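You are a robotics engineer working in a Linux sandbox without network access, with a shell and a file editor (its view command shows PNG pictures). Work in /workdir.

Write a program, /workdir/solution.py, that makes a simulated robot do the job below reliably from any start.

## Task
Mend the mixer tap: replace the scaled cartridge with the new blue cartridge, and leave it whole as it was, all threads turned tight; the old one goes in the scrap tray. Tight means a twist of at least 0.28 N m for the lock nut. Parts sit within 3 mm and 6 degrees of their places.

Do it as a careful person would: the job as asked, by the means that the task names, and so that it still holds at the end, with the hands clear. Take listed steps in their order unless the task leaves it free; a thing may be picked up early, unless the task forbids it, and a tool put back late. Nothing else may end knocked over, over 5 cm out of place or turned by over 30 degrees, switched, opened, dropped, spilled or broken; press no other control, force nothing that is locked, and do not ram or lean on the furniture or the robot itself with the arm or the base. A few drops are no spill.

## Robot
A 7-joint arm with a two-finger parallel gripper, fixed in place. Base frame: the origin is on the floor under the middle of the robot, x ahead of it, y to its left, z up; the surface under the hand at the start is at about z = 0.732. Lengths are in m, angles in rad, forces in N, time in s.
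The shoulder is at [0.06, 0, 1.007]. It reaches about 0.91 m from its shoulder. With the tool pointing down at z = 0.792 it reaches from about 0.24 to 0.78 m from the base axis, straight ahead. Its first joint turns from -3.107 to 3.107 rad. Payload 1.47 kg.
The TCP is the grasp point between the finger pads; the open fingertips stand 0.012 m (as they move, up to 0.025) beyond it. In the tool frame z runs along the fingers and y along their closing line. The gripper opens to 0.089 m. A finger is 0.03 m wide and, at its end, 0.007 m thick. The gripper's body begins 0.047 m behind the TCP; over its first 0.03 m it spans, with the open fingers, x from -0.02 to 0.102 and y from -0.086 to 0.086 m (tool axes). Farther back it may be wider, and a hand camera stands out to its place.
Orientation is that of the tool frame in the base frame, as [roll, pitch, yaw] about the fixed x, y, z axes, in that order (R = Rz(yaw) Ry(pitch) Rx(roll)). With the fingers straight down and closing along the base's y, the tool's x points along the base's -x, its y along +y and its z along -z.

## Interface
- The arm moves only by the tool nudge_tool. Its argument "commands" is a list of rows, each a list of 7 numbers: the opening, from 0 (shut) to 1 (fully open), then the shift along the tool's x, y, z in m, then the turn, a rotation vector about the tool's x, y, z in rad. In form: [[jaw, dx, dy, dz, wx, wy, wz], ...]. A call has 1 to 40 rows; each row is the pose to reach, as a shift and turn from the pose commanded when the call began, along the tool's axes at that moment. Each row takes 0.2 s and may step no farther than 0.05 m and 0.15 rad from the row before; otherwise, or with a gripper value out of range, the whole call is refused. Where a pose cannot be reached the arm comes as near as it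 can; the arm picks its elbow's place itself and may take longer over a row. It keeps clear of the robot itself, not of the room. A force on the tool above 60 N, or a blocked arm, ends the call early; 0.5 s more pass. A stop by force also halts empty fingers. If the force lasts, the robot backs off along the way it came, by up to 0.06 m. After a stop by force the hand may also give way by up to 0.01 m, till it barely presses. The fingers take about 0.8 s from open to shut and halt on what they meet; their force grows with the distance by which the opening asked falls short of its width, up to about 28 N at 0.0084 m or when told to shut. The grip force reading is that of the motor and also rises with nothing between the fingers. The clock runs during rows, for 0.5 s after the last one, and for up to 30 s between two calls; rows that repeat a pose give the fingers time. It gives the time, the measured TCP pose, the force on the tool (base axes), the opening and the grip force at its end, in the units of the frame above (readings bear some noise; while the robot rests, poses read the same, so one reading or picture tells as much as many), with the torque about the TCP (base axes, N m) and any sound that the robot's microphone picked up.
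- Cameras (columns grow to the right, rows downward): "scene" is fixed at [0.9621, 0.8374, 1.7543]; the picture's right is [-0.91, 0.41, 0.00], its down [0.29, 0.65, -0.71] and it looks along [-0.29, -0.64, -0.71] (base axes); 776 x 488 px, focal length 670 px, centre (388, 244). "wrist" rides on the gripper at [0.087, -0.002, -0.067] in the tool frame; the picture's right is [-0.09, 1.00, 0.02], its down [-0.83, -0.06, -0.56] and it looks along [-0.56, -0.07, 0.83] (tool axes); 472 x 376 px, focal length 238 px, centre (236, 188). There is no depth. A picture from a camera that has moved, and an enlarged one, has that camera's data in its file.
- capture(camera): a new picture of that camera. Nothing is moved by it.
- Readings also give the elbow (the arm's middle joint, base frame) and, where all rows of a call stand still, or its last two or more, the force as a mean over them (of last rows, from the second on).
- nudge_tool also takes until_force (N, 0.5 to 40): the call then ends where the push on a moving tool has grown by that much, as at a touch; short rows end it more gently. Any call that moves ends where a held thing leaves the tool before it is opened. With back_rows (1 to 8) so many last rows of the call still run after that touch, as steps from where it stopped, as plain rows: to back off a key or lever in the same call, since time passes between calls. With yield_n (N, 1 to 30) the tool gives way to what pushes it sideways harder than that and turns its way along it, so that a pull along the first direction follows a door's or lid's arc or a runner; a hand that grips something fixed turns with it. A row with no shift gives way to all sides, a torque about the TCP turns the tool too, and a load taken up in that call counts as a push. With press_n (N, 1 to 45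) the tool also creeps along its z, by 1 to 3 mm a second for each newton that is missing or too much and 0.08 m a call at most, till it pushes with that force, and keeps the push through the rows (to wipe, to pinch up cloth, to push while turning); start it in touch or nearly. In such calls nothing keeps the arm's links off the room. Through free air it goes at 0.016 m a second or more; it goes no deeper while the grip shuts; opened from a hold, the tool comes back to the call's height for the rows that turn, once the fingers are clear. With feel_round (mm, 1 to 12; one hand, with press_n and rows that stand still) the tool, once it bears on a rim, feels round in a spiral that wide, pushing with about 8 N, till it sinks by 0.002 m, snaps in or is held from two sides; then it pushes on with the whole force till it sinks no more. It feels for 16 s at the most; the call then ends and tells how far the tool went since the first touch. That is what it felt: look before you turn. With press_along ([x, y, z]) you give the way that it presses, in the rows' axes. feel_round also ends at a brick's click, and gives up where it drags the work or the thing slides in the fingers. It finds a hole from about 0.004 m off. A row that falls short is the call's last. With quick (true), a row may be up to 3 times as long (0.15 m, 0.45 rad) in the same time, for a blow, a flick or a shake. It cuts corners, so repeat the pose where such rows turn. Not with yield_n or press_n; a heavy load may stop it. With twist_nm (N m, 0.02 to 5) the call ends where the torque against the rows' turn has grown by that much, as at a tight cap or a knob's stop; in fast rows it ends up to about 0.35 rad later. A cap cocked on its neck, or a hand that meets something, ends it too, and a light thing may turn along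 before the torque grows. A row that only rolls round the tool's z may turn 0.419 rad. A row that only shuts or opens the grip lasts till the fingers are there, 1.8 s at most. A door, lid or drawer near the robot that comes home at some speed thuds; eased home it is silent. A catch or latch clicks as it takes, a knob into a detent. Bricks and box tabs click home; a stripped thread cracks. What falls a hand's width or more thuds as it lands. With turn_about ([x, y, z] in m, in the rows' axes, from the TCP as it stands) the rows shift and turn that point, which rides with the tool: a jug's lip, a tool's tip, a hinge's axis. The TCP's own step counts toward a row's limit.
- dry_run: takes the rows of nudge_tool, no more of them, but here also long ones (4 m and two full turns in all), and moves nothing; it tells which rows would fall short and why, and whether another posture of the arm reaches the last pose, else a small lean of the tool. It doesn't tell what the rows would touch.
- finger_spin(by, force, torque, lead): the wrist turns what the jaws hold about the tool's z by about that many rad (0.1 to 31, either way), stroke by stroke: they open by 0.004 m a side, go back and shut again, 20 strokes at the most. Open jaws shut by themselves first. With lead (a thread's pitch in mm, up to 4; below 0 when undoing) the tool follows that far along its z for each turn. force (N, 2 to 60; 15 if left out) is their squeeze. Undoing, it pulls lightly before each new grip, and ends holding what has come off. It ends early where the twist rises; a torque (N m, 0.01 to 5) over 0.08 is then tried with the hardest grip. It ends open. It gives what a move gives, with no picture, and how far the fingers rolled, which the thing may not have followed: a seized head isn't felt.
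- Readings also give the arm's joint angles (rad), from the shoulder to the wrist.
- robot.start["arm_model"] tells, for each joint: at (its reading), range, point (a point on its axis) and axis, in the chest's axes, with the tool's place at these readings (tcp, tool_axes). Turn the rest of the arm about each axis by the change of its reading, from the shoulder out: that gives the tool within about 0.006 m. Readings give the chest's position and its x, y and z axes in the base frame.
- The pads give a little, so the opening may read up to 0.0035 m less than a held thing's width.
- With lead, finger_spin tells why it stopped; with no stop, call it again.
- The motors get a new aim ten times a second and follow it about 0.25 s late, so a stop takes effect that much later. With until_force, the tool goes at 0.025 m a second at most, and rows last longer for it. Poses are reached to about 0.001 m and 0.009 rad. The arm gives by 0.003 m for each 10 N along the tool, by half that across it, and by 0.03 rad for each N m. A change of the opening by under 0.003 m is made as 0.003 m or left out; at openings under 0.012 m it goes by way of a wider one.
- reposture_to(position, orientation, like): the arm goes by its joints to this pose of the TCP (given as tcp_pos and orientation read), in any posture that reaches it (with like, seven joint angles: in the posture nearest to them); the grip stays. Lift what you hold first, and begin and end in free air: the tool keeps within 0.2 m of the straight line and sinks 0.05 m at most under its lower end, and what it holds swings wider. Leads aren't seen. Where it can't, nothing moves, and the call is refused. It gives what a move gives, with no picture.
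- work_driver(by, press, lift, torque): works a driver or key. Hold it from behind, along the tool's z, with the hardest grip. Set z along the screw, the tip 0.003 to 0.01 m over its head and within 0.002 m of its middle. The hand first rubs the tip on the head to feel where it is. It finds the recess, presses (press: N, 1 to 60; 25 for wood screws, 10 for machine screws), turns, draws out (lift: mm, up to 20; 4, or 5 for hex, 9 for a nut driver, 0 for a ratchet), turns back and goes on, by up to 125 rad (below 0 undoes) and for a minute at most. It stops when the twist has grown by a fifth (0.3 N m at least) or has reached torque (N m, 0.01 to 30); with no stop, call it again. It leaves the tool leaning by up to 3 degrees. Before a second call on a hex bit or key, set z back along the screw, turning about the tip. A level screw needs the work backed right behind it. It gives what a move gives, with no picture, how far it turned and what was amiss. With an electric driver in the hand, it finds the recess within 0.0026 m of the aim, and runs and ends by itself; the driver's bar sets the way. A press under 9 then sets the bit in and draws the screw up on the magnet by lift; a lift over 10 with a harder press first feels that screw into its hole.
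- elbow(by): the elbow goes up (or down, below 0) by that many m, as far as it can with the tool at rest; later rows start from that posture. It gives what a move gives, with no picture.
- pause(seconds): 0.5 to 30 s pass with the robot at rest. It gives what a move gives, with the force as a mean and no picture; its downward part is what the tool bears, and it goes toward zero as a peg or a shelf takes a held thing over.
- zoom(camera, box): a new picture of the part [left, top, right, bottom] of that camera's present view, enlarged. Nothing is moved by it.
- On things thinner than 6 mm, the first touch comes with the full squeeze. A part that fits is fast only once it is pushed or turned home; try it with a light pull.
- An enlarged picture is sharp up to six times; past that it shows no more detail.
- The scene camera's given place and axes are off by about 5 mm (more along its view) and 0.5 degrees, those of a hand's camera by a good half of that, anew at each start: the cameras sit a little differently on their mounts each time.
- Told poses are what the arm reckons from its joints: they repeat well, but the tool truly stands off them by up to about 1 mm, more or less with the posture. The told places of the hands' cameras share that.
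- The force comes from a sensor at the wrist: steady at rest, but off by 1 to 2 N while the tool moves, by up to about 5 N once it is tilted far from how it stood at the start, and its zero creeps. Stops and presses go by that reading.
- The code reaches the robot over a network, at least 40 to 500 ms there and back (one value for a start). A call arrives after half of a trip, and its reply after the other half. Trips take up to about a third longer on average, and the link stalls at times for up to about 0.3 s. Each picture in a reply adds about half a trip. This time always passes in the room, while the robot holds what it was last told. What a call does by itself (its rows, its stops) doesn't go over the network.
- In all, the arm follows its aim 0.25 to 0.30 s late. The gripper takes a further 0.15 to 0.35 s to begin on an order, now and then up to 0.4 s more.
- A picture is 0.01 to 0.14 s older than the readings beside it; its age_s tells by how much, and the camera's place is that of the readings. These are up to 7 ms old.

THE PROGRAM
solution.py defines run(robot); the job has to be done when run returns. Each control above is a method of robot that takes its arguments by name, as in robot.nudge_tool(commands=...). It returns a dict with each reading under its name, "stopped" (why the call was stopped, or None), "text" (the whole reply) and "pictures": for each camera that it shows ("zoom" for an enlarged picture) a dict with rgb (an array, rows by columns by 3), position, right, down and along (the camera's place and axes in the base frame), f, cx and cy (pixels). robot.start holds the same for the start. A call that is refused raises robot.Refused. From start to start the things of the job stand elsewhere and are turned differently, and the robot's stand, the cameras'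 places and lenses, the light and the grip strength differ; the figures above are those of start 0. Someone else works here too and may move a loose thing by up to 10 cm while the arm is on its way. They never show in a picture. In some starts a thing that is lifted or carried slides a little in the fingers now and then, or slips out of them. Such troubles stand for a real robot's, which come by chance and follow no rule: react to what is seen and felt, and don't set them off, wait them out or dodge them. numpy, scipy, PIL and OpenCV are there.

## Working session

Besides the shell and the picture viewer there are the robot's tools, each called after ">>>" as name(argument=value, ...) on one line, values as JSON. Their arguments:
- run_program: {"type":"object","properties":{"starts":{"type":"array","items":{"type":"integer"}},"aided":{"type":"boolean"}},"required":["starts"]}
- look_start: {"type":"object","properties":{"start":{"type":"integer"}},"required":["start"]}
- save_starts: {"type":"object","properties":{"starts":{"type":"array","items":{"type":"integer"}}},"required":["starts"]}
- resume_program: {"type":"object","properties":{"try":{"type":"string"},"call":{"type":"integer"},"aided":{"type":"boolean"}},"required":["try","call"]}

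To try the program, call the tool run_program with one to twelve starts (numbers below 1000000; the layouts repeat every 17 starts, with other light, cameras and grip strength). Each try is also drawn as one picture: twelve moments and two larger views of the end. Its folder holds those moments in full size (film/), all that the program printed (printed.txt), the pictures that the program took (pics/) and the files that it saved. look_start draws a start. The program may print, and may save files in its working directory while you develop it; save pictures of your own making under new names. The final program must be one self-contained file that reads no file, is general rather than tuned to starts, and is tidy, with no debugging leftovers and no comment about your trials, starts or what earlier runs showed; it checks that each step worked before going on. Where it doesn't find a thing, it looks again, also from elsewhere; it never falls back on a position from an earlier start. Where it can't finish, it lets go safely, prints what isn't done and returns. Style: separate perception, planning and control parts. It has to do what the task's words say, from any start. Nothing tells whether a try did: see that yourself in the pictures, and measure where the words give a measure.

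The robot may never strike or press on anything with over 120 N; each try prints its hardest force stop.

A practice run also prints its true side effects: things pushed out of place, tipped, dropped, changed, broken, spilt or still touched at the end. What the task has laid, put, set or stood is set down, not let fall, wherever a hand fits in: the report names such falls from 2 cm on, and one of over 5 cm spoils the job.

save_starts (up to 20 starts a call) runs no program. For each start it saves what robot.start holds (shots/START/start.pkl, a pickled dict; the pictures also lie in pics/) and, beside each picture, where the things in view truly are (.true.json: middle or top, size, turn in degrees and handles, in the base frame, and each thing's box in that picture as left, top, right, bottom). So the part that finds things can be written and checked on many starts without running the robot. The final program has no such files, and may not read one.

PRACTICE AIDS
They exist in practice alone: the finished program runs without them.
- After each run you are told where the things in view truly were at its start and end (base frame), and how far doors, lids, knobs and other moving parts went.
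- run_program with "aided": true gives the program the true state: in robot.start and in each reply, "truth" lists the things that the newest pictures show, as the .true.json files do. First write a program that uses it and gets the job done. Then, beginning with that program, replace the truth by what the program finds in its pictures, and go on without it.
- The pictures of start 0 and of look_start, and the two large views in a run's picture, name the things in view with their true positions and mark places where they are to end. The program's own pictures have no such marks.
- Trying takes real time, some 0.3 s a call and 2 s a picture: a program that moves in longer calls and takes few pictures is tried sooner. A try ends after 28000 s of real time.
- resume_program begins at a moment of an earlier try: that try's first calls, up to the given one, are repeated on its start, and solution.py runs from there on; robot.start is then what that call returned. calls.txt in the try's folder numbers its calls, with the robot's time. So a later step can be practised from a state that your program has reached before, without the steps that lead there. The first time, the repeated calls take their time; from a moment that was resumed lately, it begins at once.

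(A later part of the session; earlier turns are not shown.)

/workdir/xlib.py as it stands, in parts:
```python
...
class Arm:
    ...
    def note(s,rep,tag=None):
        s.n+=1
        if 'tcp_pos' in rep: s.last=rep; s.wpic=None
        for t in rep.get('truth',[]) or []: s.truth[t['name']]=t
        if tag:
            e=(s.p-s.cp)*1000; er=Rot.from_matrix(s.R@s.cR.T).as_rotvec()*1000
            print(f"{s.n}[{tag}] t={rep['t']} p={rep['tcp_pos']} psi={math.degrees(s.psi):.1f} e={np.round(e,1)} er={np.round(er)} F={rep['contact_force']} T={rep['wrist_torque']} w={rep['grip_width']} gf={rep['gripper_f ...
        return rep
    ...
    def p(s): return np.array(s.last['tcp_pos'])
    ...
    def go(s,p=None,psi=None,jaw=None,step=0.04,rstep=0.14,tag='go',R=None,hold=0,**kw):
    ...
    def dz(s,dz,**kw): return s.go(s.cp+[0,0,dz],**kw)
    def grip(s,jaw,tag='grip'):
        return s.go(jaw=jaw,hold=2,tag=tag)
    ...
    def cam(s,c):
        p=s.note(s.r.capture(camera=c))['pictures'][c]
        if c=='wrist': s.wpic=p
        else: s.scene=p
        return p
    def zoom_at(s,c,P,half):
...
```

View /workdir/pics/a.png

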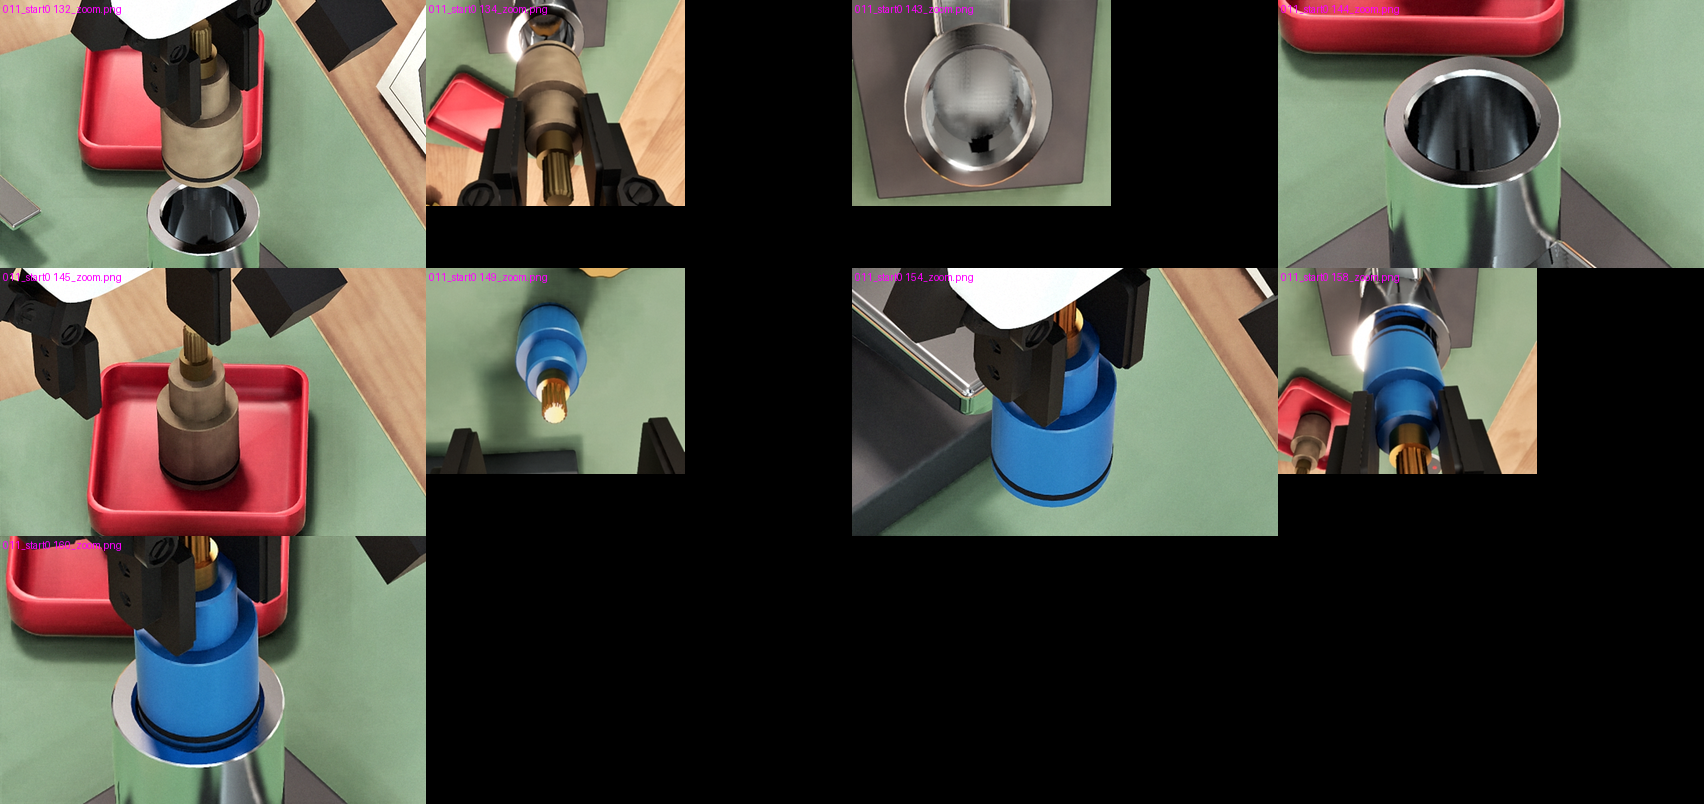

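```bash
cd /workdir; cat > x1.py <<'EOF'
def run(robot):
    a=Arm(robot)
    c=np.array([0.646,0.092,0.873]); zb=0.742; dz0=0.862
    psi=math.radians(105)
    a.jaw=0
    for k in range(13):
        a.dz(-0.004,step=0.002)
        if a.last['contact_force'][2]>20: break
    a.dz(0.004)
    a.grip(0.6)
    a.go([c[0],c[1],0.95],psi)
    a.zoom_at('wrist',c,0.04)
    print(a.truth['blue cartridge'])
    q=[0.656,0.352]
    a.go([*q,0.93])
    a.go([*q,zb+0.031],step=0.02,jaw=0.7)
    a.grip(0)
    a.go([*q,0.94])
    a.go([c[0],c[1],0.945])
    a.go(psi=math.radians(170))
    a.go([c[0],c[1],0.88],step=0.002,until_force=4)
    a.cam('scene');print(a.truth['lock nut'])
    a.dz(-0.0015)
    for k in range(9):
        a.go(a.cp-[0,0,0.0015*0.4/6.283],psi=a.cpsi-0.4)
    a.cam('scene');print(a.truth['lock nut'])
    a.dz(0.004)
    a.dz(-0.003)
EOF
cat xlib.py x1.py > solution.py; tail -2 runs/011_start0/calls.txt
```

```text
128 269.4 s nudge_tool
129 269.8 s zoom
```

>>> resume_program(try="011_start0", call=128, aided=true)

```text
start 0: the program ran to its end; ended at 321 s after 32 calls; force stops 0; side effects: tap nut is still touched; picture: runs/012_start0/film.png
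truly, at the start (base frame, m): blue cartridge middle [0.641, 0.292, 0.785], turned -80.0 degrees; cover dome middle [0.646, 0.092, 0.873], turned -165.0 degrees; tap lever middle [0.637, 0.126, 0.899], turned -165.0 degrees; scrap tray top [0.588, -0.082, 0.746], turned 64.0 degrees; mixer tap leaflet middle [0.377, 0.151, 0.865], turned 91.0 degrees
truly, at the end (base frame, m): blue cartridge middle [0.651, 0.073, 0.892], turned -75.0 degrees; lock nut middle [0.645, 0.093, 0.923], turned 107.0 degrees; cover dome middle [0.57, 0.38, 0.753], turned -165.0 degrees; tap lever middle [0.711, -0.076, 0.755], turned -165.0 degrees; scaled cartridge middle [0.589, -0.082, 0.788], turned -165.0 degrees; scrap tray top [0.588, -0.082, 0.746], turned 64.0 degrees; mixer tap middle [0.637, 0.124, 0.802], turned -165.0 degrees; green work board middle [0.647, 0.132, 0.737], turned 89.0 degrees; scrap tray middle [0.588, -0.082, 0.752], turned 64.0 degrees; mixer tap leaflet middle [0.377, 0.151, 0.865], turned 91.0 degrees
17[go] t=300.5 p=[0.6454, 0.0924, 0.945] psi=169.7 e=[-0.6  0.4  0. ] er=[-3. -7. -5.] F=[-1.0, 0.1, 2.2] T=[-0.06, -0.1, -0.02] w=0.0413 gf=27.3 
18[go] t=302.0 p=[0.6465, 0.0919, 0.9449] psi=169.5 e=[ 0.5 -0.1  0. ] er=[-2. -7. -8.] F=[-0.8, 0.1, 1.1] T=[-0.03, -0.07, -0.01] w=0.0413 gf=27.8 stopped in row 3: the force on the tool changed by as much as was asked; the commanded pose now lies on the row's line, as far along as the tool got
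{'name': 'lock nut', 'centre': [0.646, 0.093, 0.923], 'size': [0.042, 0.042, 0.02], 'yaw': -47.0, 'tilt': 1, 'foot_top_z': [0.912, 0.933]}
20[go] t=303.6 p=[0.6464, 0.092, 0.945] psi=169.5 e=[0.4 0.  1.6] er=[-2. -9. -8.] F=[-0.5, 0.3, 1.9] T=[-0.06, -0.07, -0.01] w=0.0413 gf=28.0 
21[go] t=305.1 p=[0.6466, 0.0909, 0.9447] psi=146.6 e=[ 0.6 -1.1  1.4] er=[ 3. -6. -8.] F=[-0.2, -0.8, 3.1] T=[-0.12, -0.12, -0.02] w=0.0413 gf=28.0 
22[go] t=306.6 p=[0.6462, 0.0913, 0.9446] psi=124.1 e=[ 0.2 -0.7  1.4] er=[-1. -7. -1.] F=[0.5, -0.2, 2.7] T=[-0.09, -0.17, 0.0] w=0.0413 gf=27.8 
23[go] t=308.1 p=[0.6461, 0.0914, 0.9448] psi=101.0 e=[ 0.1 -0.6  1.7] er=[  4. -10.  -4.] F=[0.9, 0.1, 2.5] T=[-0.06, -0.17, 0.02] w=0.0413 gf=27.8 
24[go] t=309.7 p=[0.6466, 0.0914, 0.9446] psi=78.2 e=[ 0.6 -0.6  1.6] er=[  1. -12.  -2.] F=[1.2, -0.2, 3.3] T=[-0.07, -0.18, 0.0] w=0.0413 gf=27.5 
25[go] t=311.4 p=[0.647, 0.0918, 0.9455] psi=55.1 e=[ 1.  -0.2  2.6] er=[  1. -10.  -5.] F=[0.8, 0.5, 4.7] T=[-0.1, -0.13, 0.02] w=0.0413 gf=27.5 
26[go] t=313.6 p=[0.6461, 0.0915, 0.944] psi=32.4 e=[ 0.1 -0.5  1.2] er=[-2. -7. -2.] F=[-0.6, 0.0, -1.0] T=[0.01, -0.11, -0.01] w=0.0413 gf=27.7 
27[go] t=315.1 p=[0.646, 0.0915, 0.944] psi=9.6 e=[ 0.  -0.5  1.3] er=[  4. -13.  -0.] F=[-0.7, 0.2, -1.2] T=[-0.01, -0.12, 0.0] w=0.0413 gf=28.1 
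28[go] t=316.6 p=[0.6456, 0.0907, 0.9439] psi=-13.5 e=[-0.4 -1.3  1.3] er=[ 4. -5. -3.] F=[-0.8, 0.2, -0.9] T=[-0.03, -0.14, -0.01] w=0.0413 gf=27.6 
29[go] t=318.1 p=[0.6464, 0.0918, 0.944] psi=-36.6 e=[ 0.4 -0.2  1.5] er=[ 3. -9. -6.] F=[-0.4, 0.1, -0.9] T=[-0.01, -0.08, -0.02] w=0.0413 gf=27.3 
{'name': 'lock nut', 'centre': [0.645, 0.093, 0.921], 'size': [0.042, 0.042, 0.02], 'yaw': 107.0, 'tilt': 2, 'foot_top_z': [0.91, 0.932]}
31[go] t=320.1 p=[0.6456, 0.0918, 0.9475] psi=-36.5 e=[-0.4 -0.2  1. ] er=[ 3. -9. -4.] F=[-0.5, 0.2, -0.9] T=[-0.03, -0.09, -0.02] w=0.0413 gf=27.4 
32[go] t=321.2 p=[0.6458, 0.0919, 0.9447] psi=-36.5 e=[-0.2 -0.1  1.2] er=[ 3. -9. -4.] F=[-0.5, 0.3, -0.9] T=[-0.04, -0.1, -0.02] w=0.0413 gf=27.7
```

```bash
cd /workdir; d=$(ls -d runs/* | tail -1); echo $d; head -24 $d/printed.txt | cut -c1-190
```

```text
runs/012_start0
1[go] t=270.9 p=[0.6459, 0.0918, 0.9321] psi=105.3 e=[0.1 0.  4. ] er=[ 2. -6.  0.] F=[-2.5, -0.1, 6.1] T=[-0.03, 0.04, 0.01] w=0.025 gf=28.2 
2[go] t=272.5 p=[0.6461, 0.0919, 0.932] psi=105.3 e=[0.3 0.1 7.9] er=[ 1. -5.  0.] F=[-4.4, -0.4, 11.6] T=[-0.08, 0.23, 0.0] w=0.025 gf=28.0 
3[go] t=274.0 p=[0.6469, 0.0919, 0.9299] psi=105.3 e=[1.1 0.1 9.8] er=[  3. -12.  -0.] F=[-3.1, 0.0, 13.3] T=[-0.05, 0.16, 0.0] w=0.025 gf=27.7 
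4[go] t=275.5 p=[0.6471, 0.0923, 0.9276] psi=105.3 e=[ 1.3  0.5 11.5] er=[  3. -10.  -0.] F=[-5.1, -0.4, 15.9] T=[-0.03, 0.22, 0.01] w=0.025 gf=28.0 
5[go] t=277.0 p=[0.6472, 0.0924, 0.9257] psi=105.3 e=[ 1.4  0.6 13.6] er=[  3. -12.  -0.] F=[-6.3, -0.5, 18.9] T=[-0.07, 0.28, 0.01] w=0.025 gf=27.7 
6[go] t=278.5 p=[0.6474, 0.0923, 0.9243] psi=105.3 e=[ 1.6  0.5 16.2] er=[  3. -10.  -0.] F=[-7.5, -0.7, 21.4] T=[-0.08, 0.36, 0.02] w=0.025 gf=27.7 
7[go] t=279.6 p=[0.6475, 0.0923, 0.9242] psi=105.3 e=[ 1.7  0.5 12.1] er=[  3. -10.  -0.] F=[-4.7, -0.2, 15.9] T=[-0.05, 0.19, 0.0] w=0.025 gf=28.3 
8[grip] t=282.2 p=[0.6476, 0.0924, 0.9243] psi=105.3 e=[ 1.8  0.6 12.2] er=[ 2. -8. -0.] F=[-0.5, 0.2, 0.0] T=[-0.01, -0.09, -0.01] w=0.0538 gf=0.0 mean force: [-0.49, 0.21, 0.09]
9[go] t=283.5 p=[0.6456, 0.0917, 0.9498] psi=104.8 e=[-0.4 -0.3 -0.2] er=[  3. -10.  -4.] F=[-0.3, 0.3, 0.5] T=[-0.03, -0.08, 0.0] w=0.0538 gf=0.1 
{'name': 'blue cartridge', 'centre': [0.647, 0.092, 0.893], 'size': [0.036, 0.036, 0.086], 'yaw': -80.0, 'tilt': 1, 'foot_top_z': [0.85, 0.936]}
12[go] t=287.2 p=[0.6565, 0.3523, 0.9299] psi=104.8 e=[ 0.5  0.3 -0.1] er=[ 0. -9. -4.] F=[-0.6, 0.3, -0.1] T=[-0.03, -0.1, 0.0] w=0.0538 gf=0.0 
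13[go] t=289.7 p=[0.6579, 0.352, 0.774] psi=104.9 e=[1.9 0.  1. ] er=[  3. -10.  -2.] F=[-0.6, 0.1, 0.2] T=[-0.02, -0.11, -0.01] w=0.0627 gf=0.0 
14[grip] t=292.4 p=[0.6574, 0.352, 0.7738] psi=104.9 e=[1.4 0.  0.8] er=[ 2. -8. -2.] F=[-0.6, 0.0, 0.1] T=[0.0, -0.09, -0.01] w=0.0413 gf=27.7 mean force: [-0.72, 0.01, 0.22]
15[go] t=295.3 p=[0.6566, 0.351, 0.9396] psi=104.9 e=[ 0.6 -1.  -0.4] er=[ 2. -8. -2.] F=[-0.4, 0.3, -1.1] T=[-0.04, -0.07, -0.01] w=0.0413 gf=27.8 
16[go] t=297.7 p=[0.6459, 0.0905, 0.9452] psi=104.8 e=[-0.1 -1.5  0.2] er=[  5. -10.  -4.] F=[0.1, 0.1, 0.6] T=[-0.09, -0.08, 0.0] w=0.0413 gf=28.0 
17[go] t=300.5 p=[0.6454, 0.0924, 0.945] psi=169.7 e=[-0.6  0.4  0. ] er=[-3. -7. -5.] F=[-1.0, 0.1, 2.2] T=[-0.06, -0.1, -0.02] w=0.0413 gf=27.3 
18[go] t=302.0 p=[0.6465, 0.0919, 0.9449] psi=169.5 e=[ 0.5 -0.1  0. ] er=[-2. -7. -8.] F=[-0.8, 0.1, 1.1] T=[-0.03, -0.07, -0.01] w=0.0413 gf=27.8 stopped in row 3: the force on the tool ch
{'name': 'lock nut', 'centre': [0.646, 0.093, 0.923], 'size': [0.042, 0.042, 0.02], 'yaw': -47.0, 'tilt': 1, 'foot_top_z': [0.912, 0.933]}
20[go] t=303.6 p=[0.6464, 0.092, 0.945] psi=169.5 e=[0.4 0.  1.6] er=[-2. -9. -8.] F=[-0.5, 0.3, 1.9] T=[-0.06, -0.07, -0.01] w=0.0413 gf=28.0 
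21[go] t=305.1 p=[0.6466, 0.0909, 0.9447] psi=146.6 e=[ 0.6 -1.1  1.4] er=[ 3. -6. -8.] F=[-0.2, -0.8, 3.1] T=[-0.12, -0.12, -0.02] w=0.0413 gf=28.0 
22[go] t=306.6 p=[0.6462, 0.0913, 0.9446] psi=124.1 e=[ 0.2 -0.7  1.4] er=[-1. -7. -1.] F=[0.5, -0.2, 2.7] T=[-0.09, -0.17, 0.0] w=0.0413 gf=27.8 
23[go] t=308.1 p=[0.6461, 0.0914, 0.9448] psi=101.0 e=[ 0.1 -0.6  1.7] er=[  4. -10.  -4.] F=[0.9, 0.1, 2.5] T=[-0.06, -0.17, 0.02] w=0.0413 gf=27.8 
24[go] t=309.7 p=[0.6466, 0.0914, 0.9446] psi=78.2 e=[ 0.6 -0.6  1.6] er=[  1. -12.  -2.] F=[1.2, -0.2, 3.3] T=[-0.07, -0.18, 0.0] w=0.0413 gf=27.5 
25[go] t=311.4 p=[0.647, 0.0918, 0.9455] psi=55.1 e=[ 1.  -0.2  2.6] er=[  1. -10.  -5.] F=[0.8, 0.5, 4.7] T=[-0.1, -0.13, 0.02] w=0.0413 gf=27.5 
```

```bash
cd /workdir; d=runs/012_start0; ls $d/pics | grep png | tail -5; python3 - <<'EOF'
from PIL import Image
import glob
fs=sorted(glob.glob('runs/012_start0/pics/*scene.png'))[-2:]
W=Image.new('RGB',(1500,500))
for i,f in enumerate(fs): W.paste(Image.open(f).crop((320,200,440,320)).resize((500,500),Image.LANCZOS),(i*500,0))
im=Image.open('runs/012_start0/film.png'); W.paste(im.crop((800,600,1120,920)).resize((500,500),Image.LANCZOS),(1000,0))
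W.save('pics/a.png')
EOF
```

```text
173_wrist.png
174_zoom.png
183_scene.png
194_scene.png
```

View /workdir/pics/a.png

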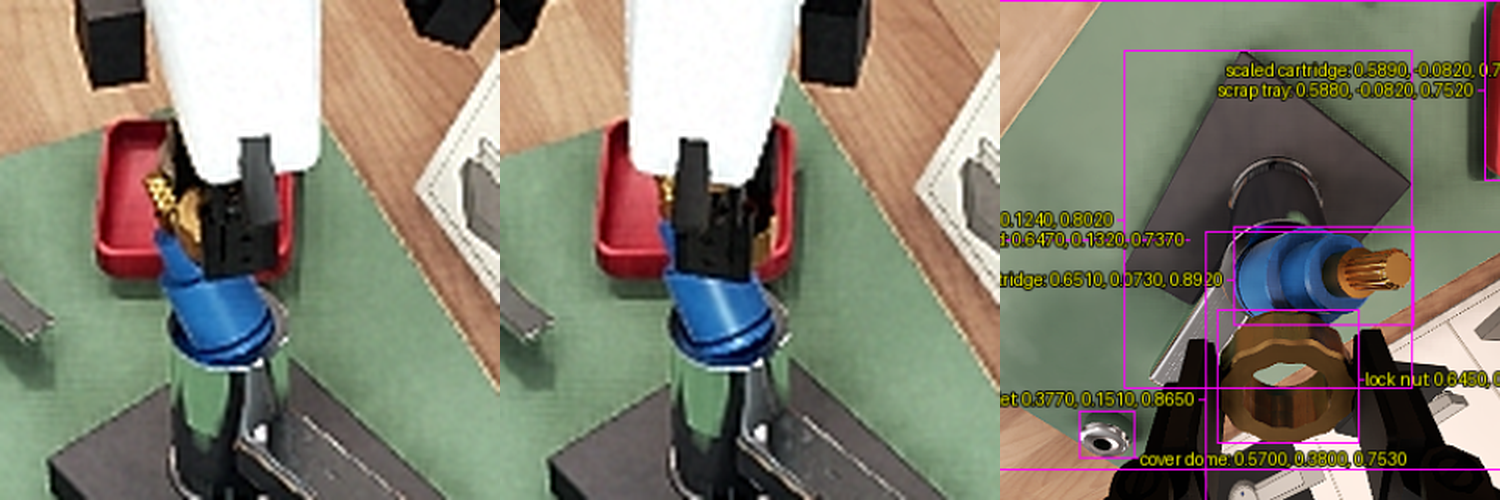

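```bash
cd /workdir; cat > x1.py <<'EOF'
def run(robot):
    a=Arm(robot)
    a.jaw=0
    a.go(hold=10,press_n=12,tag='press')
    a.cam('scene');print(a.truth['blue cartridge'])
    a.go(hold=10,press_n=18,tag='press')
    a.cam('scene');print(a.truth['blue cartridge'])
    a.go(hold=10,press_n=18,yield_n=1,tag='press+y')
    a.cam('scene');print(a.truth['blue cartridge'])
    a.go(hold=10,press_n=25,yield_n=1,tag='press+y')
    a.cam('scene');print(a.truth['blue cartridge'])
    a.go(hold=3)
    print(a.last['joint angles'])
EOF
cat xlib.py x1.py > solution.py
```

```text
(no output)
```

>>> resume_program(try="011_start0", call=128, aided=true)

```text
start 0: the program ran to its end; ended at 286 s after 9 calls; force stops 0; side effects: tap cartridge is still touched; picture: runs/013_start0/film.png
truly, at the start (base frame, m): blue cartridge middle [0.641, 0.292, 0.785], turned -80.0 degrees; cover dome middle [0.646, 0.092, 0.873], turned -165.0 degrees; tap lever middle [0.637, 0.126, 0.899], turned -165.0 degrees; scrap tray top [0.588, -0.082, 0.746], turned 64.0 degrees; mixer tap leaflet middle [0.377, 0.151, 0.865], turned 91.0 degrees
truly, at the end (base frame, m): blue cartridge middle [0.646, 0.092, 0.88], turned -80.0 degrees; lock nut middle [0.656, 0.352, 0.752], turned -111.0 degrees; cover dome middle [0.57, 0.38, 0.753], turned -165.0 degrees; tap lever middle [0.711, -0.076, 0.755], turned -165.0 degrees; scaled cartridge middle [0.589, -0.082, 0.788], turned -165.0 degrees; scrap tray top [0.588, -0.082, 0.746], turned 64.0 degrees; mixer tap middle [0.638, 0.124, 0.802], turned -165.0 degrees; green work board middle [0.647, 0.132, 0.737], turned 89.0 degrees; scrap tray middle [0.588, -0.082, 0.752], turned 64.0 degrees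; mixer tap leaflet middle [0.377, 0.151, 0.865], turned 91.0 degrees
1[press] t=272.6 p=[0.6461, 0.0919, 0.932] psi=105.3 e=[0. 0. 0.] er=[ 1. -5. -0.] F=[-4.2, -0.4, 11.4] T=[-0.07, 0.23, 0.0] w=0.025 gf=28.0 mean force: [-4.0, -0.34, 10.34]
{'name': 'blue cartridge', 'centre': [0.646, 0.092, 0.9], 'size': [0.036, 0.036, 0.086], 'yaw': -80.0, 'tilt': 1, 'foot_top_z': [0.857, 0.944]}
3[press] t=276.3 p=[0.6471, 0.0922, 0.9264] psi=105.3 e=[0. 0. 0.] er=[  3. -12.  -0.] F=[-5.0, -0.3, 16.0] T=[-0.04, 0.21, 0.01] w=0.025 gf=28.1 mean force: [-4.76, -0.27, 15.22]
{'name': 'blue cartridge', 'centre': [0.647, 0.092, 0.895], 'size': [0.036, 0.036, 0.086], 'yaw': -80.0, 'tilt': 1, 'foot_top_z': [0.852, 0.938]}
5[press+y] t=280.1 p=[0.6458, 0.092, 0.9253] psi=105.3 e=[0. 0. 0.] er=[  8. -30.   0.] F=[-1.7, 0.1, 16.5] T=[-0.01, 0.02, -0.01] w=0.025 gf=28.1 mean force: [-2.52, -0.04, 16.59]
{'name': 'blue cartridge', 'centre': [0.646, 0.092, 0.894], 'size': [0.036, 0.036, 0.086], 'yaw': -80.0, 'tilt': 0, 'foot_top_z': [0.851, 0.937]}
7[press+y] t=283.9 p=[0.6457, 0.0919, 0.9114] psi=105.3 e=[0. 0. 0.] er=[  8. -36.   0.] F=[-1.2, 0.7, 19.1] T=[-0.08, -0.01, -0.01] w=0.025 gf=27.2 mean force: [-2.35, -0.19, 19.64]
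{'name': 'blue cartridge', 'centre': [0.646, 0.092, 0.88], 'size': [0.036, 0.036, 0.086], 'yaw': -80.0, 'tilt': 1, 'foot_top_z': [0.837, 0.923]}
9[go] t=286.3 p=[0.6457, 0.0919, 0.9113] psi=105.3 e=[ 0.   0.  -0.1] er=[  8. -36.   0.] F=[-1.2, 0.7, 19.1] T=[-0.07, -0.02, 0.01] w=0.025 gf=27.5 mean force: [-1.2, 0.61, 19.05]
[0.093, 0.433, 0.075, 1.639, -0.033, 1.035, -1.662]
```

```bash
cd /workdir; cat >> xlib.py <<'EOF'
    def push(s,zend,fmax,step=0.004,gain=0.0003):
        for k in range(40):
            F=np.array(s.last['contact_force'])
            if s.p[2]<=zend or F[2]>fmax: break
            d=np.array([gain*F[0],gain*F[1],-step])
            s.go(s.cp+d,step=0.002,tag='push')
EOF
cat > x1.py <<'EOF'
def run(robot):
    a=Arm(robot)
    c=np.array([0.646,0.092,0.873]); zb=0.742; dz0=0.862
    psi=math.radians(105)
    a.jaw=0; a.cR=a.R
    a.go(psi=psi)
    a.push(0.86,30)
    a.cam('scene');print(a.truth['blue cartridge'])
    a.go([c[0],c[1],a.p[2]+0.001],step=0.004)
    a.grip(0.6)
    a.go([c[0],c[1],0.95],psi)
    a.zoom_at('wrist',c,0.04)
    print(a.truth['blue cartridge'])
    a.grip(0)
    a.go([c[0],c[1],0.92],step=0.002,until_force=3)
    a.push(0.86,25,step=0.008)
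    a.go([c[0],c[1],0.95],psi)
    a.cam('scene');print(a.truth['blue cartridge'])
EOF
cat xlib.py x1.py > solution.py
```

```text
(no output)
```

>>> resume_program(try="011_start0", call=128, aided=true)

```text
start 0: the program ran to its end; ended at 318 s after 31 calls; force stops 0; side effects: none; picture: runs/014_start0/film.png
truly, at the start (base frame, m): blue cartridge middle [0.641, 0.292, 0.785], turned -80.0 degrees; cover dome middle [0.646, 0.092, 0.873], turned -165.0 degrees; tap lever middle [0.637, 0.126, 0.899], turned -165.0 degrees; scrap tray top [0.588, -0.082, 0.746], turned 64.0 degrees; mixer tap leaflet middle [0.377, 0.151, 0.865], turned 91.0 degrees
truly, at the end (base frame, m): blue cartridge middle [0.647, 0.092, 0.86], turned -80.0 degrees; lock nut middle [0.656, 0.352, 0.752], turned -111.0 degrees; cover dome middle [0.57, 0.38, 0.753], turned -165.0 degrees; tap lever middle [0.711, -0.076, 0.755], turned -165.0 degrees; scaled cartridge middle [0.589, -0.082, 0.788], turned -165.0 degrees; scrap tray top [0.588, -0.082, 0.746], turned 64.0 degrees; mixer tap middle [0.638, 0.124, 0.802], turned -165.0 degrees; green work board middle [0.647, 0.132, 0.737], turned 89.0 degrees; scrap tray middle [0.588, -0.082, 0.752], turned 64.0 degrees; mixer tap leaflet middle [0.377, 0.151, 0.865], turned 91.0 degrees
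.] F=[-0.3, 0.6, 19.3] T=[-0.03, -0.09, -0.01] w=0.025 gf=28.0 
16[push] t=293.5 p=[0.6464, 0.0925, 0.8907] psi=104.7 e=[ 5.1  0.2 18.6] er=[  2. -18.  -6.] F=[-2.0, -1.1, 24.0] T=[-0.06, -0.04, 0.01] w=0.025 gf=27.2 
17[push] t=295.0 p=[0.6463, 0.0924, 0.8906] psi=104.8 e=[ 5.6  0.4 22.5] er=[  1. -20.  -4.] F=[-4.3, -0.6, 29.5] T=[-0.04, 0.07, -0.01] w=0.025 gf=28.0 
18[push] t=296.5 p=[0.6462, 0.0922, 0.8905] psi=104.8 e=[ 6.8  0.4 26.4] er=[  3. -25.  -4.] F=[-4.4, -0.5, 34.2] T=[-0.06, 0.13, 0.0] w=0.025 gf=27.9 
{'name': 'blue cartridge', 'centre': [0.646, 0.092, 0.859], 'size': [0.036, 0.036, 0.086], 'yaw': -80.0, 'tilt': 0, 'foot_top_z': [0.817, 0.902]}
20[go] t=299.7 p=[0.6465, 0.0922, 0.8906] psi=104.8 e=[ 0.5  0.2 -0.9] er=[ 1. -5. -4.] F=[2.8, 1.2, -0.5] T=[0.02, -0.37, 0.01] w=0.025 gf=28.2 
21[grip] t=301.8 p=[0.6461, 0.0916, 0.8912] psi=104.8 e=[ 0.1 -0.4 -0.3] er=[ 1. -5. -4.] F=[-0.5, 0.3, 0.1] T=[-0.03, -0.09, 0.0] w=0.0538 gf=0.1 mean force: [0.16, 0.6, 0.06]
22[go] t=303.1 p=[0.6458, 0.0919, 0.949] psi=104.8 e=[-0.2 -0.1 -1. ] er=[ 0. -1. -4.] F=[-0.4, 0.3, -0.3] T=[-0.03, -0.05, -0.01] w=0.0538 gf=0.1 
{'name': 'blue cartridge', 'centre': [0.646, 0.092, 0.86], 'size': [0.036, 0.036, 0.086], 'yaw': -80.0, 'tilt': 0, 'foot_top_z': [0.817, 0.903]}
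25[grip] t=306.5 p=[0.6459, 0.0918, 0.9492] psi=104.8 e=[-0.1 -0.2 -0.8] er=[ 0. -1. -4.] F=[-0.5, 0.3, -0.1] T=[-0.03, -0.09, -0.02] w=0.0 gf=23.0 mean force: [-0.51, 0.3, -0.05]
26[go] t=310.2 p=[0.6457, 0.0919, 0.9272] psi=104.8 e=[-0.3 -0.1  0. ] er=[ 0. -1. -4.] F=[-0.9, -0.1, 0.6] T=[0.01, -0.09, -0.01] w=0.0 gf=23.0 stopped in row 14: the force on the tool changed by as much as was asked; the commanded pose now lies on the row's line, as far along as the tool got
27[push] t=312.1 p=[0.6462, 0.0919, 0.9271] psi=104.8 e=[ 0.5 -0.1  7.9] er=[ 1. -7. -4.] F=[-3.6, -0.3, 10.5] T=[-0.01, 0.01, -0.02] w=0.0 gf=22.8 
28[push] t=314.1 p=[0.6468, 0.0922, 0.927] psi=104.8 e=[ 2.1  0.3 15.8] er=[  1. -13.  -4.] F=[-7.0, -1.3, 21.1] T=[-0.05, 0.12, -0.01] w=0.0 gf=22.0 
29[push] t=316.0 p=[0.6466, 0.0921, 0.9269] psi=104.8 e=[ 4.   0.6 23.7] er=[  3. -25.  -4.] F=[-6.3, -0.8, 30.4] T=[-0.04, 0.11, -0.02] w=0.0 gf=22.2 
30[go] t=317.6 p=[0.6461, 0.0924, 0.9503] psi=104.8 e=[0.1 0.4 0.3] er=[ 0. -2. -4.] F=[-0.6, 0.0, 0.3] T=[0.01, -0.12, -0.02] w=0.0 gf=22.6 
{'name': 'blue cartridge', 'centre': [0.647, 0.092, 0.86], 'size': [0.036, 0.036, 0.086], 'yaw': -80.0, 'tilt': 1, 'foot_top_z': [0.817, 0.903]}
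```

```bash
cd /workdir; d=$(ls -d runs/* | tail -1); echo $d; head -17 $d/printed.txt | cut -c1-190
```

```text
runs/014_start0
1[go] t=270.6 p=[0.6465, 0.0921, 0.9319] psi=105.0 e=[ 0.7  0.3 -0.2] er=[-0.  1.  0.] F=[0.6, 0.3, -0.2] T=[0.06, -0.18, 0.11] w=0.025 gf=28.0 
2[push] t=272.1 p=[0.6464, 0.0921, 0.9319] psi=105.0 e=[0.4 0.2 3.8] er=[-0.  1.  0.] F=[-1.0, 0.9, 5.5] T=[0.02, -0.1, 0.07] w=0.025 gf=28.0 
3[push] t=273.7 p=[0.6465, 0.0922, 0.9318] psi=104.9 e=[0.8 0.  7.7] er=[-2.  0. -2.] F=[-2.4, -0.6, 10.8] T=[-0.04, 0.1, 0.09] w=0.025 gf=27.9 
4[push] t=275.2 p=[0.6467, 0.0922, 0.9304] psi=104.8 e=[ 1.7  0.2 10.3] er=[-1. -4. -4.] F=[-2.6, 0.1, 14.5] T=[0.0, 0.08, 0.0] w=0.025 gf=28.5 
5[push] t=276.8 p=[0.6471, 0.0922, 0.928] psi=104.8 e=[ 2.9  0.2 11.9] er=[-0. -7. -4.] F=[-1.6, 0.0, 14.7] T=[-0.06, 0.0, 0.0] w=0.025 gf=27.7 
6[push] t=278.3 p=[0.6468, 0.0921, 0.9256] psi=104.8 e=[ 3.1  0.1 13.5] er=[ -1. -13.  -4.] F=[-0.8, 0.2, 17.3] T=[-0.04, -0.03, -0.01] w=0.025 gf=28.1 
7[push] t=279.9 p=[0.6468, 0.0919, 0.9241] psi=104.8 e=[ 3.3 -0.2 16. ] er=[ -1. -13.  -4.] F=[-2.0, 0.1, 19.9] T=[-0.03, 0.02, 0.0] w=0.025 gf=28.3 
8[push] t=281.4 p=[0.6467, 0.0923, 0.9196] psi=104.8 e=[ 3.8  0.2 15.5] er=[  0. -16.  -4.] F=[-1.0, -0.3, 19.7] T=[-0.04, -0.04, 0.0] w=0.025 gf=27.7 
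9[push] t=282.8 p=[0.6467, 0.0925, 0.9161] psi=104.8 e=[ 4.1  0.5 16. ] er=[  0. -16.  -4.] F=[-0.5, -0.2, 19.5] T=[-0.05, -0.1, 0.0] w=0.025 gf=28.2 
10[push] t=284.3 p=[0.6465, 0.0922, 0.9123] psi=104.8 e=[ 4.1  0.2 16.2] er=[  1. -18.  -4.] F=[-0.8, 0.4, 19.6] T=[-0.12, -0.02, 0.0] w=0.025 gf=28.2 
11[push] t=285.9 p=[0.6464, 0.0924, 0.9082] psi=104.8 e=[ 4.2  0.3 16.1] er=[  0. -16.  -4.] F=[-1.6, -0.4, 19.8] T=[-0.05, -0.07, 0.0] w=0.025 gf=27.6 
12[push] t=287.4 p=[0.6465, 0.0921, 0.9045] psi=104.8 e=[ 4.8  0.1 16.4] er=[  1. -19.  -4.] F=[-0.1, 0.5, 19.4] T=[0.01, -0.12, 0.0] w=0.025 gf=27.8 
13[push] t=288.9 p=[0.6464, 0.0923, 0.8995] psi=104.8 e=[ 4.7  0.2 15.4] er=[  1. -16.  -4.] F=[-0.2, -0.3, 19.0] T=[-0.01, -0.08, 0.01] w=0.025 gf=28.2 
14[push] t=290.4 p=[0.6463, 0.0922, 0.8954] psi=104.8 e=[ 4.7  0.2 15.3] er=[  2. -18.  -4.] F=[-0.6, 0.5, 19.1] T=[-0.01, -0.11, 0.01] w=0.025 gf=27.2 
15[push] t=292.0 p=[0.6464, 0.0923, 0.8918] psi=104.8 e=[ 5.   0.1 15.7] er=[  2. -18.  -4.] F=[-0.3, 0.6, 19.3] T=[-0.03, -0.09, -0.01] w=0.025 gf=28.0 
16[push] t=293.5 p=[0.6464, 0.0925, 0.8907] psi=104.7 e=[ 5.1  0.2 18.6] er=[  2. -18.  -6.] F=[-2.0, -1.1, 24.0] T=[-0.06, -0.04, 0.01] w=0.025 gf=27.2 
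17[push] t=295.0 p=[0.6463, 0.0924, 0.8906] psi=104.8 e=[ 5.6  0.4 22.5] er=[  1. -20.  -4.] F=[-4.3, -0.6, 29.5] T=[-0.04, 0.07, -0.01] w=0.025 gf=28.0 
```

```bash
cd /workdir; cat > x1.py <<'EOF'
def run(robot):
    a=Arm(robot)
    c=np.array([0.6463,0.092,0.873]); zb=0.742; dz0=0.862
    psi=math.radians(105)
    a.jaw=0.7
    q=[0.656,0.352]
    a.go([*q,0.93])
    a.go([*q,zb+0.031],step=0.02,jaw=0.7)
    a.grip(0)
    a.go([*q,0.945])
    a.go([c[0],c[1],0.945])
    a.go(psi=math.radians(170))
    a.go([c[0],c[1],0.88],step=0.002,until_force=4)
    a.cam('scene');print(a.truth['lock nut'])
    a.dz(-0.002)
    for s in range(6):
        for k in range(4):
            r=a.go(a.cp-[0,0,0.0015*0.8/6.283],psi=a.cpsi-0.8,rstep=0.1,twist_nm=0.1)
            if r['stopped']: break
        a.cam('scene');print(a.truth['lock nut']['yaw'],a.truth['lock nut']['foot_top_z'],a.truth['lock nut']['tilt'])
        if r['stopped']: break
        a.grip(0.62,tag=None)
        a.go(psi=a.cpsi+1.6,tag=None);a.go(psi=a.cpsi+1.6,tag=None)
        a.grip(0)
    for k in range(12):
        r=a.go(psi=a.cpsi-0.02)
        if abs(r['wrist_torque'][2])>0.45: break
    a.cam('scene');print(a.truth['lock nut'],a.truth.get('mixer tap'))
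EOF
cat xlib.py x1.py > solution.py
```

```text
(no output)
```

>>> resume_program(try="014_start0", call=158, aided=true)

```text
start 0: the program ran to its end; ended at 456 s after 62 calls; force stops 0; side effects: tap body is still touched; tap nut is still touched; picture: runs/015_start0/film.png
truly, at the start (base frame, m): blue cartridge middle [0.641, 0.292, 0.785], turned -80.0 degrees; cover dome middle [0.646, 0.092, 0.873], turned -165.0 degrees; tap lever middle [0.637, 0.126, 0.899], turned -165.0 degrees; scrap tray top [0.588, -0.082, 0.746], turned 64.0 degrees; mixer tap leaflet middle [0.377, 0.151, 0.865], turned 91.0 degrees
truly, at the end (base frame, m): blue cartridge middle [0.646, 0.092, 0.86], turned -80.0 degrees; lock nut middle [0.646, 0.092, 0.867], turned 163.0 degrees; cover dome middle [0.57, 0.38, 0.753], turned -165.0 degrees; tap lever middle [0.711, -0.076, 0.755], turned -165.0 degrees; scaled cartridge middle [0.589, -0.082, 0.788], turned -165.0 degrees; scrap tray top [0.588, -0.082, 0.746], turned 64.0 degrees; mixer tap middle [0.637, 0.124, 0.802], turned -165.0 degrees; green work board middle [0.647, 0.132, 0.737], turned 89.0 degrees; scrap tray middle [0.588, -0.082, 0.752], turned 64.0 degrees; mixer tap leaflet middle [0.377, 0.151, 0.865], turned 91.0 degrees
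.8864] psi=78.5 e=[-0.3 -0.9  0. ] er=[-2. -1.  3.] F=[-0.9, 0.4, 0.0] T=[-0.06, 0.01, 0.0] w=0.0406 gf=27.6 
48[go] t=440.5 p=[0.6461, 0.0911, 0.8863] psi=45.4 e=[-0.2 -0.9  0. ] er=[  -2.   -3. -315.] F=[-0.3, 0.2, -0.3] T=[-0.08, -0.14, -0.04] w=0.0406 gf=27.8 stopped in row 7: the torque grew by the amount asked; the commanded pose is now the measured one
176.0 [0.857, 0.877] 0
50[go] t=442.4 p=[0.6461, 0.0911, 0.8863] psi=44.5 e=[-0.2 -0.9  0. ] er=[  -2.   -3. -310.] F=[-0.5, -0.1, -0.4] T=[0.04, -0.1, -0.01] w=0.0406 gf=27.7 
51[go] t=443.6 p=[0.6461, 0.0911, 0.8863] psi=43.4 e=[-0.2 -0.9  0. ] er=[  -2.   -3. -310.] F=[-0.7, 0.2, -0.2] T=[-0.07, -0.13, 0.03] w=0.0406 gf=27.6 
52[go] t=444.7 p=[0.6461, 0.0911, 0.8863] psi=42.1 e=[-0.2 -0.9  0. ] er=[  -2.   -3. -312.] F=[-0.4, 0.2, -0.2] T=[-0.02, -0.06, 0.12] w=0.0406 gf=27.5 
53[go] t=445.8 p=[0.6461, 0.0911, 0.8863] psi=41.2 e=[-0.2 -0.9  0. ] er=[  -2.   -3. -308.] F=[-0.5, 0.4, -0.2] T=[-0.07, -0.1, 0.08] w=0.0406 gf=27.2 
54[go] t=446.9 p=[0.6461, 0.0911, 0.8863] psi=39.8 e=[-0.2 -0.9  0. ] er=[  -2.   -3. -312.] F=[-0.7, 0.4, -0.1] T=[-0.04, -0.09, 0.08] w=0.0406 gf=27.7 
55[go] t=448.1 p=[0.6461, 0.0911, 0.8863] psi=38.7 e=[-0.2 -0.9  0. ] er=[  -2.   -3. -312.] F=[-0.5, 0.4, -0.1] T=[-0.01, -0.11, 0.09] w=0.0406 gf=27.4 
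56[go] t=449.2 p=[0.6461, 0.0911, 0.8863] psi=37.7 e=[-0.2 -0.9  0. ] er=[  -2.   -3. -309.] F=[-0.6, 0.4, 0.0] T=[-0.04, -0.08, 0.14] w=0.0406 gf=28.4 
57[go] t=450.3 p=[0.6461, 0.091, 0.8863] psi=36.5 e=[-0.2 -1.   0. ] er=[  -3.   -3. -310.] F=[-0.8, 0.4, -0.1] T=[-0.04, -0.09, 0.15] w=0.0406 gf=27.2 
58[go] t=451.5 p=[0.6461, 0.091, 0.8863] psi=35.3 e=[-0.2 -1.   0. ] er=[  -2.   -2. -311.] F=[-0.8, 0.3, 0.0] T=[-0.04, -0.12, 0.1] w=0.0406 gf=27.7 
59[go] t=452.6 p=[0.6461, 0.091, 0.8863] psi=34.2 e=[-0.2 -1.   0. ] er=[  -3.   -2. -310.] F=[-0.9, 0.1, -0.2] T=[-0.02, -0.08, 0.14] w=0.0406 gf=27.6 
60[go] t=453.8 p=[0.6461, 0.091, 0.8863] psi=32.9 e=[-0.2 -1.   0. ] er=[  -3.   -2. -313.] F=[-0.6, 0.0, -0.1] T=[-0.04, -0.1, 0.13] w=0.0406 gf=27.0 
61[go] t=454.9 p=[0.6461, 0.091, 0.8863] psi=32.0 e=[-0.2 -1.   0. ] er=[  -3.   -2. -309.] F=[-0.5, 0.1, 0.1] T=[-0.03, -0.1, 0.09] w=0.0406 gf=27.4 
{'name': 'lock nut', 'centre': [0.646, 0.092, 0.867], 'size': [0.042, 0.042, 0.02], 'yaw': 163.0, 'tilt': 0, 'foot_top_z': [0.857, 0.877]} {'name': 'mixer tap', 'centre': [0.637, 0.124, 0.802], 'size': [0.125, 0.18, 0.12], 'yaw': -165.0, 'tilt': 0, 'foot_top_z': [0.742, 0.862]}
```

```bash
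cd /workdir; d=$(ls -d runs/* | tail -1); echo $d; head -28 $d/printed.txt | cut -c1-190
```

```text
runs/015_start0
1[go] t=320.2 p=[0.655, 0.3524, 0.9293] psi=105.0 e=[-1.   0.4 -0.7] er=[-2.  0.  4.] F=[-0.4, 0.1, 0.0] T=[-0.02, -0.09, -0.01] w=0.0621 gf=0.0 
2[go] t=322.7 p=[0.6551, 0.3513, 0.7722] psi=105.0 e=[-0.9 -0.7 -0.8] er=[-4. -0.  4.] F=[-0.8, 0.3, 0.4] T=[-0.03, -0.15, -0.01] w=0.0621 gf=0.0 
3[grip] t=324.8 p=[0.6551, 0.3513, 0.7724] psi=105.1 e=[-0.9 -0.7 -0.6] er=[-2.  1.  5.] F=[-1.4, -0.1, 2.3] T=[-0.08, -0.05, 0.0] w=0.0416 gf=27.6 mean force: [-1.11, -0.08, 1.17]
4[go] t=326.7 p=[0.6546, 0.3511, 0.9417] psi=105.0 e=[-1.4 -0.9 -3.3] er=[-4.  3.  4.] F=[-0.4, 0.2, -2.2] T=[-0.03, -0.06, 0.0] w=0.0416 gf=28.1 
5[go] t=329.9 p=[0.6467, 0.092, 0.9447] psi=105.0 e=[ 0.4  0.  -0.3] er=[-2.  0.  4.] F=[-0.6, 0.2, -1.2] T=[-0.01, -0.1, -0.01] w=0.0416 gf=28.0 
6[go] t=333.4 p=[0.6457, 0.0915, 0.9441] psi=169.8 e=[-0.6 -0.5 -0.9] er=[-4. -3. -4.] F=[-0.6, 0.2, -1.1] T=[-0.02, -0.11, -0.01] w=0.0416 gf=28.3 
7[go] t=339.9 p=[0.6462, 0.0911, 0.8918] psi=169.8 e=[-0.1 -0.9  0. ] er=[-4. -3. -4.] F=[-0.3, 0.2, -0.2] T=[-0.05, -0.06, -0.02] w=0.0413 gf=27.6 stopped in row 28: the force on the tool c
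{'name': 'lock nut', 'centre': [0.646, 0.092, 0.871], 'size': [0.042, 0.042, 0.02], 'yaw': -46.0, 'tilt': 0, 'foot_top_z': [0.861, 0.881]}
9[go] t=341.5 p=[0.6462, 0.0911, 0.8918] psi=169.8 e=[-0.1 -0.9  2. ] er=[-4. -3. -4.] F=[-0.9, 0.2, 1.9] T=[-0.05, -0.03, -0.02] w=0.0413 gf=28.0 
10[go] t=344.4 p=[0.6462, 0.0911, 0.8917] psi=124.3 e=[-0.1 -0.9  2.1] er=[-4. -1.  3.] F=[-1.4, -0.3, 3.6] T=[-0.02, -0.03, 0.02] w=0.0413 gf=27.7 
11[go] t=346.9 p=[0.6463, 0.0911, 0.8915] psi=78.5 e=[ 0.  -0.9  2.1] er=[-4.  2.  3.] F=[-1.5, -0.3, 3.6] T=[-0.04, -0.05, 0.03] w=0.0413 gf=27.4 
12[go] t=349.4 p=[0.6463, 0.091, 0.8914] psi=32.9 e=[ 0.  -1.   2.2] er=[-1.  2.  7.] F=[-1.5, 0.0, 3.6] T=[-0.05, -0.05, 0.02] w=0.0413 gf=28.2 
13[go] t=352.0 p=[0.6463, 0.091, 0.8913] psi=-13.1 e=[ 0.  -1.   2.3] er=[ 2. -0.  4.] F=[-1.5, 0.4, 3.5] T=[-0.04, -0.04, 0.02] w=0.0413 gf=27.9 
131.0 [0.86, 0.88] 0
18[grip] t=363.9 p=[0.6459, 0.0913, 0.8891] psi=170.0 e=[-0.4 -0.7  0.1] er=[-3.  3. -0.] F=[-0.5, 0.1, 0.0] T=[-0.04, -0.07, -0.01] w=0.0413 gf=27.9 mean force: [-0.52, -0.04, 0.07]
19[go] t=367.2 p=[0.646, 0.0913, 0.8889] psi=124.3 e=[-0.3 -0.7  0.1] er=[-0.  4.  2.] F=[-0.3, 0.0, -0.1] T=[-0.04, -0.09, 0.02] w=0.0413 gf=27.8 
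20[go] t=369.7 p=[0.6461, 0.0913, 0.8888] psi=78.3 e=[-0.2 -0.7  0.1] er=[ 2.  1. -1.] F=[-0.3, 0.2, 0.0] T=[-0.03, -0.09, -0.01] w=0.0413 gf=27.6 
21[go] t=372.6 p=[0.6463, 0.0912, 0.8887] psi=32.4 e=[ 0.  -0.8  0.2] er=[ 1.  1. -2.] F=[-0.1, -0.1, -0.3] T=[0.0, -0.02, 0.02] w=0.0413 gf=27.7 
22[go] t=375.5 p=[0.6462, 0.0911, 0.8886] psi=-13.3 e=[-0.1 -0.9  0.3] er=[ 2. -0.  1.] F=[-0.4, 0.1, 0.0] T=[-0.01, -0.09, -0.01] w=0.0413 gf=27.8 
-53.0 [0.859, 0.879] 0
27[grip] t=387.1 p=[0.6463, 0.0912, 0.8882] psi=169.9 e=[ 0.  -0.8 -0.1] er=[-4. -3. -2.] F=[0.3, 0.6, 0.0] T=[-0.22, 0.0, 0.0] w=0.0406 gf=27.7 mean force: [0.0, 0.4, 0.03]
28[go] t=389.7 p=[0.6464, 0.0913, 0.8881] psi=124.2 e=[ 0.1 -0.7  0. ] er=[-4.  2.  1.] F=[-0.2, 0.3, -0.2] T=[-0.02, -0.09, 0.0] w=0.0406 gf=27.5 
29[go] t=392.2 p=[0.6466, 0.0913, 0.8879] psi=78.2 e=[ 0.3 -0.7  0. ] er=[-0.  4. -2.] F=[-0.3, 0.2, -0.1] T=[-0.03, -0.07, -0.01] w=0.0406 gf=27.6 
30[go] t=395.2 p=[0.6466, 0.0911, 0.8878] psi=32.5 e=[ 0.3 -0.9  0.1] er=[ 4.  0. -0.] F=[-0.4, 0.2, -0.1] T=[-0.02, -0.08, -0.01] w=0.0406 gf=27.5 
31[go] t=398.2 p=[0.6466, 0.0911, 0.8877] psi=-13.4 e=[ 0.3 -0.9  0.2] er=[ 3. -1. -1.] F=[-1.3, -0.5, -0.2] T=[0.25, -0.17, 0.0] w=0.0403 gf=27.5 
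124.0 [0.859, 0.878] 0
36[grip] t=409.5 p=[0.6455, 0.0913, 0.8879] psi=170.0 e=[-0.8 -0.7  0.4] er=[-3.  3. -0.] F=[-0.7, 0.3, -0.1] T=[-0.14, -0.13, 0.02] w=0.0403 gf=27.4 mean force: [-0.57, 0.16, -0.17]
37[go] t=412.0 p=[0.6458, 0.0917, 0.8877] psi=124.1 e=[-0.5 -0.3  0.4] er=[-1.  1. -1.] F=[-0.3, 0.6, -0.1] T=[-0.04, -0.09, -0.02] w=0.0403 gf=28.0 
```

```bash
cd /workdir; cat > x1.py <<'EOF'
def run(robot):
    a=Arm(robot)
    a.grip(0.62)
    a.go([0.646,0.0918,0.8885],psi=math.radians(150))
    a.grip(0)
    for k in range(30):
        r=a.go(psi=a.cpsi-0.05,tag=None)
        s=f"{math.degrees(a.psi):.1f} {r['wrist_torque']} {r['contact_force']} {r['grip_width']}"
        if k%3==2:
            r=a.note(robot.pause(seconds=1)); s+=f" pause {r['wrist_torque']}"
            a.cam('scene'); s+=f" {a.truth['lock nut']['yaw']} {a.truth.get('mixer tap',{}).get('yaw')}"
        print(s, 'heard' in r['text'])
        if abs(r['wrist_torque'][2])>0.7: break
    a.cam('scene');print(a.truth['lock nut'],a.truth.get('mixer tap'))
EOF
cat xlib.py x1.py > solution.py
```

```text
(no output)
```

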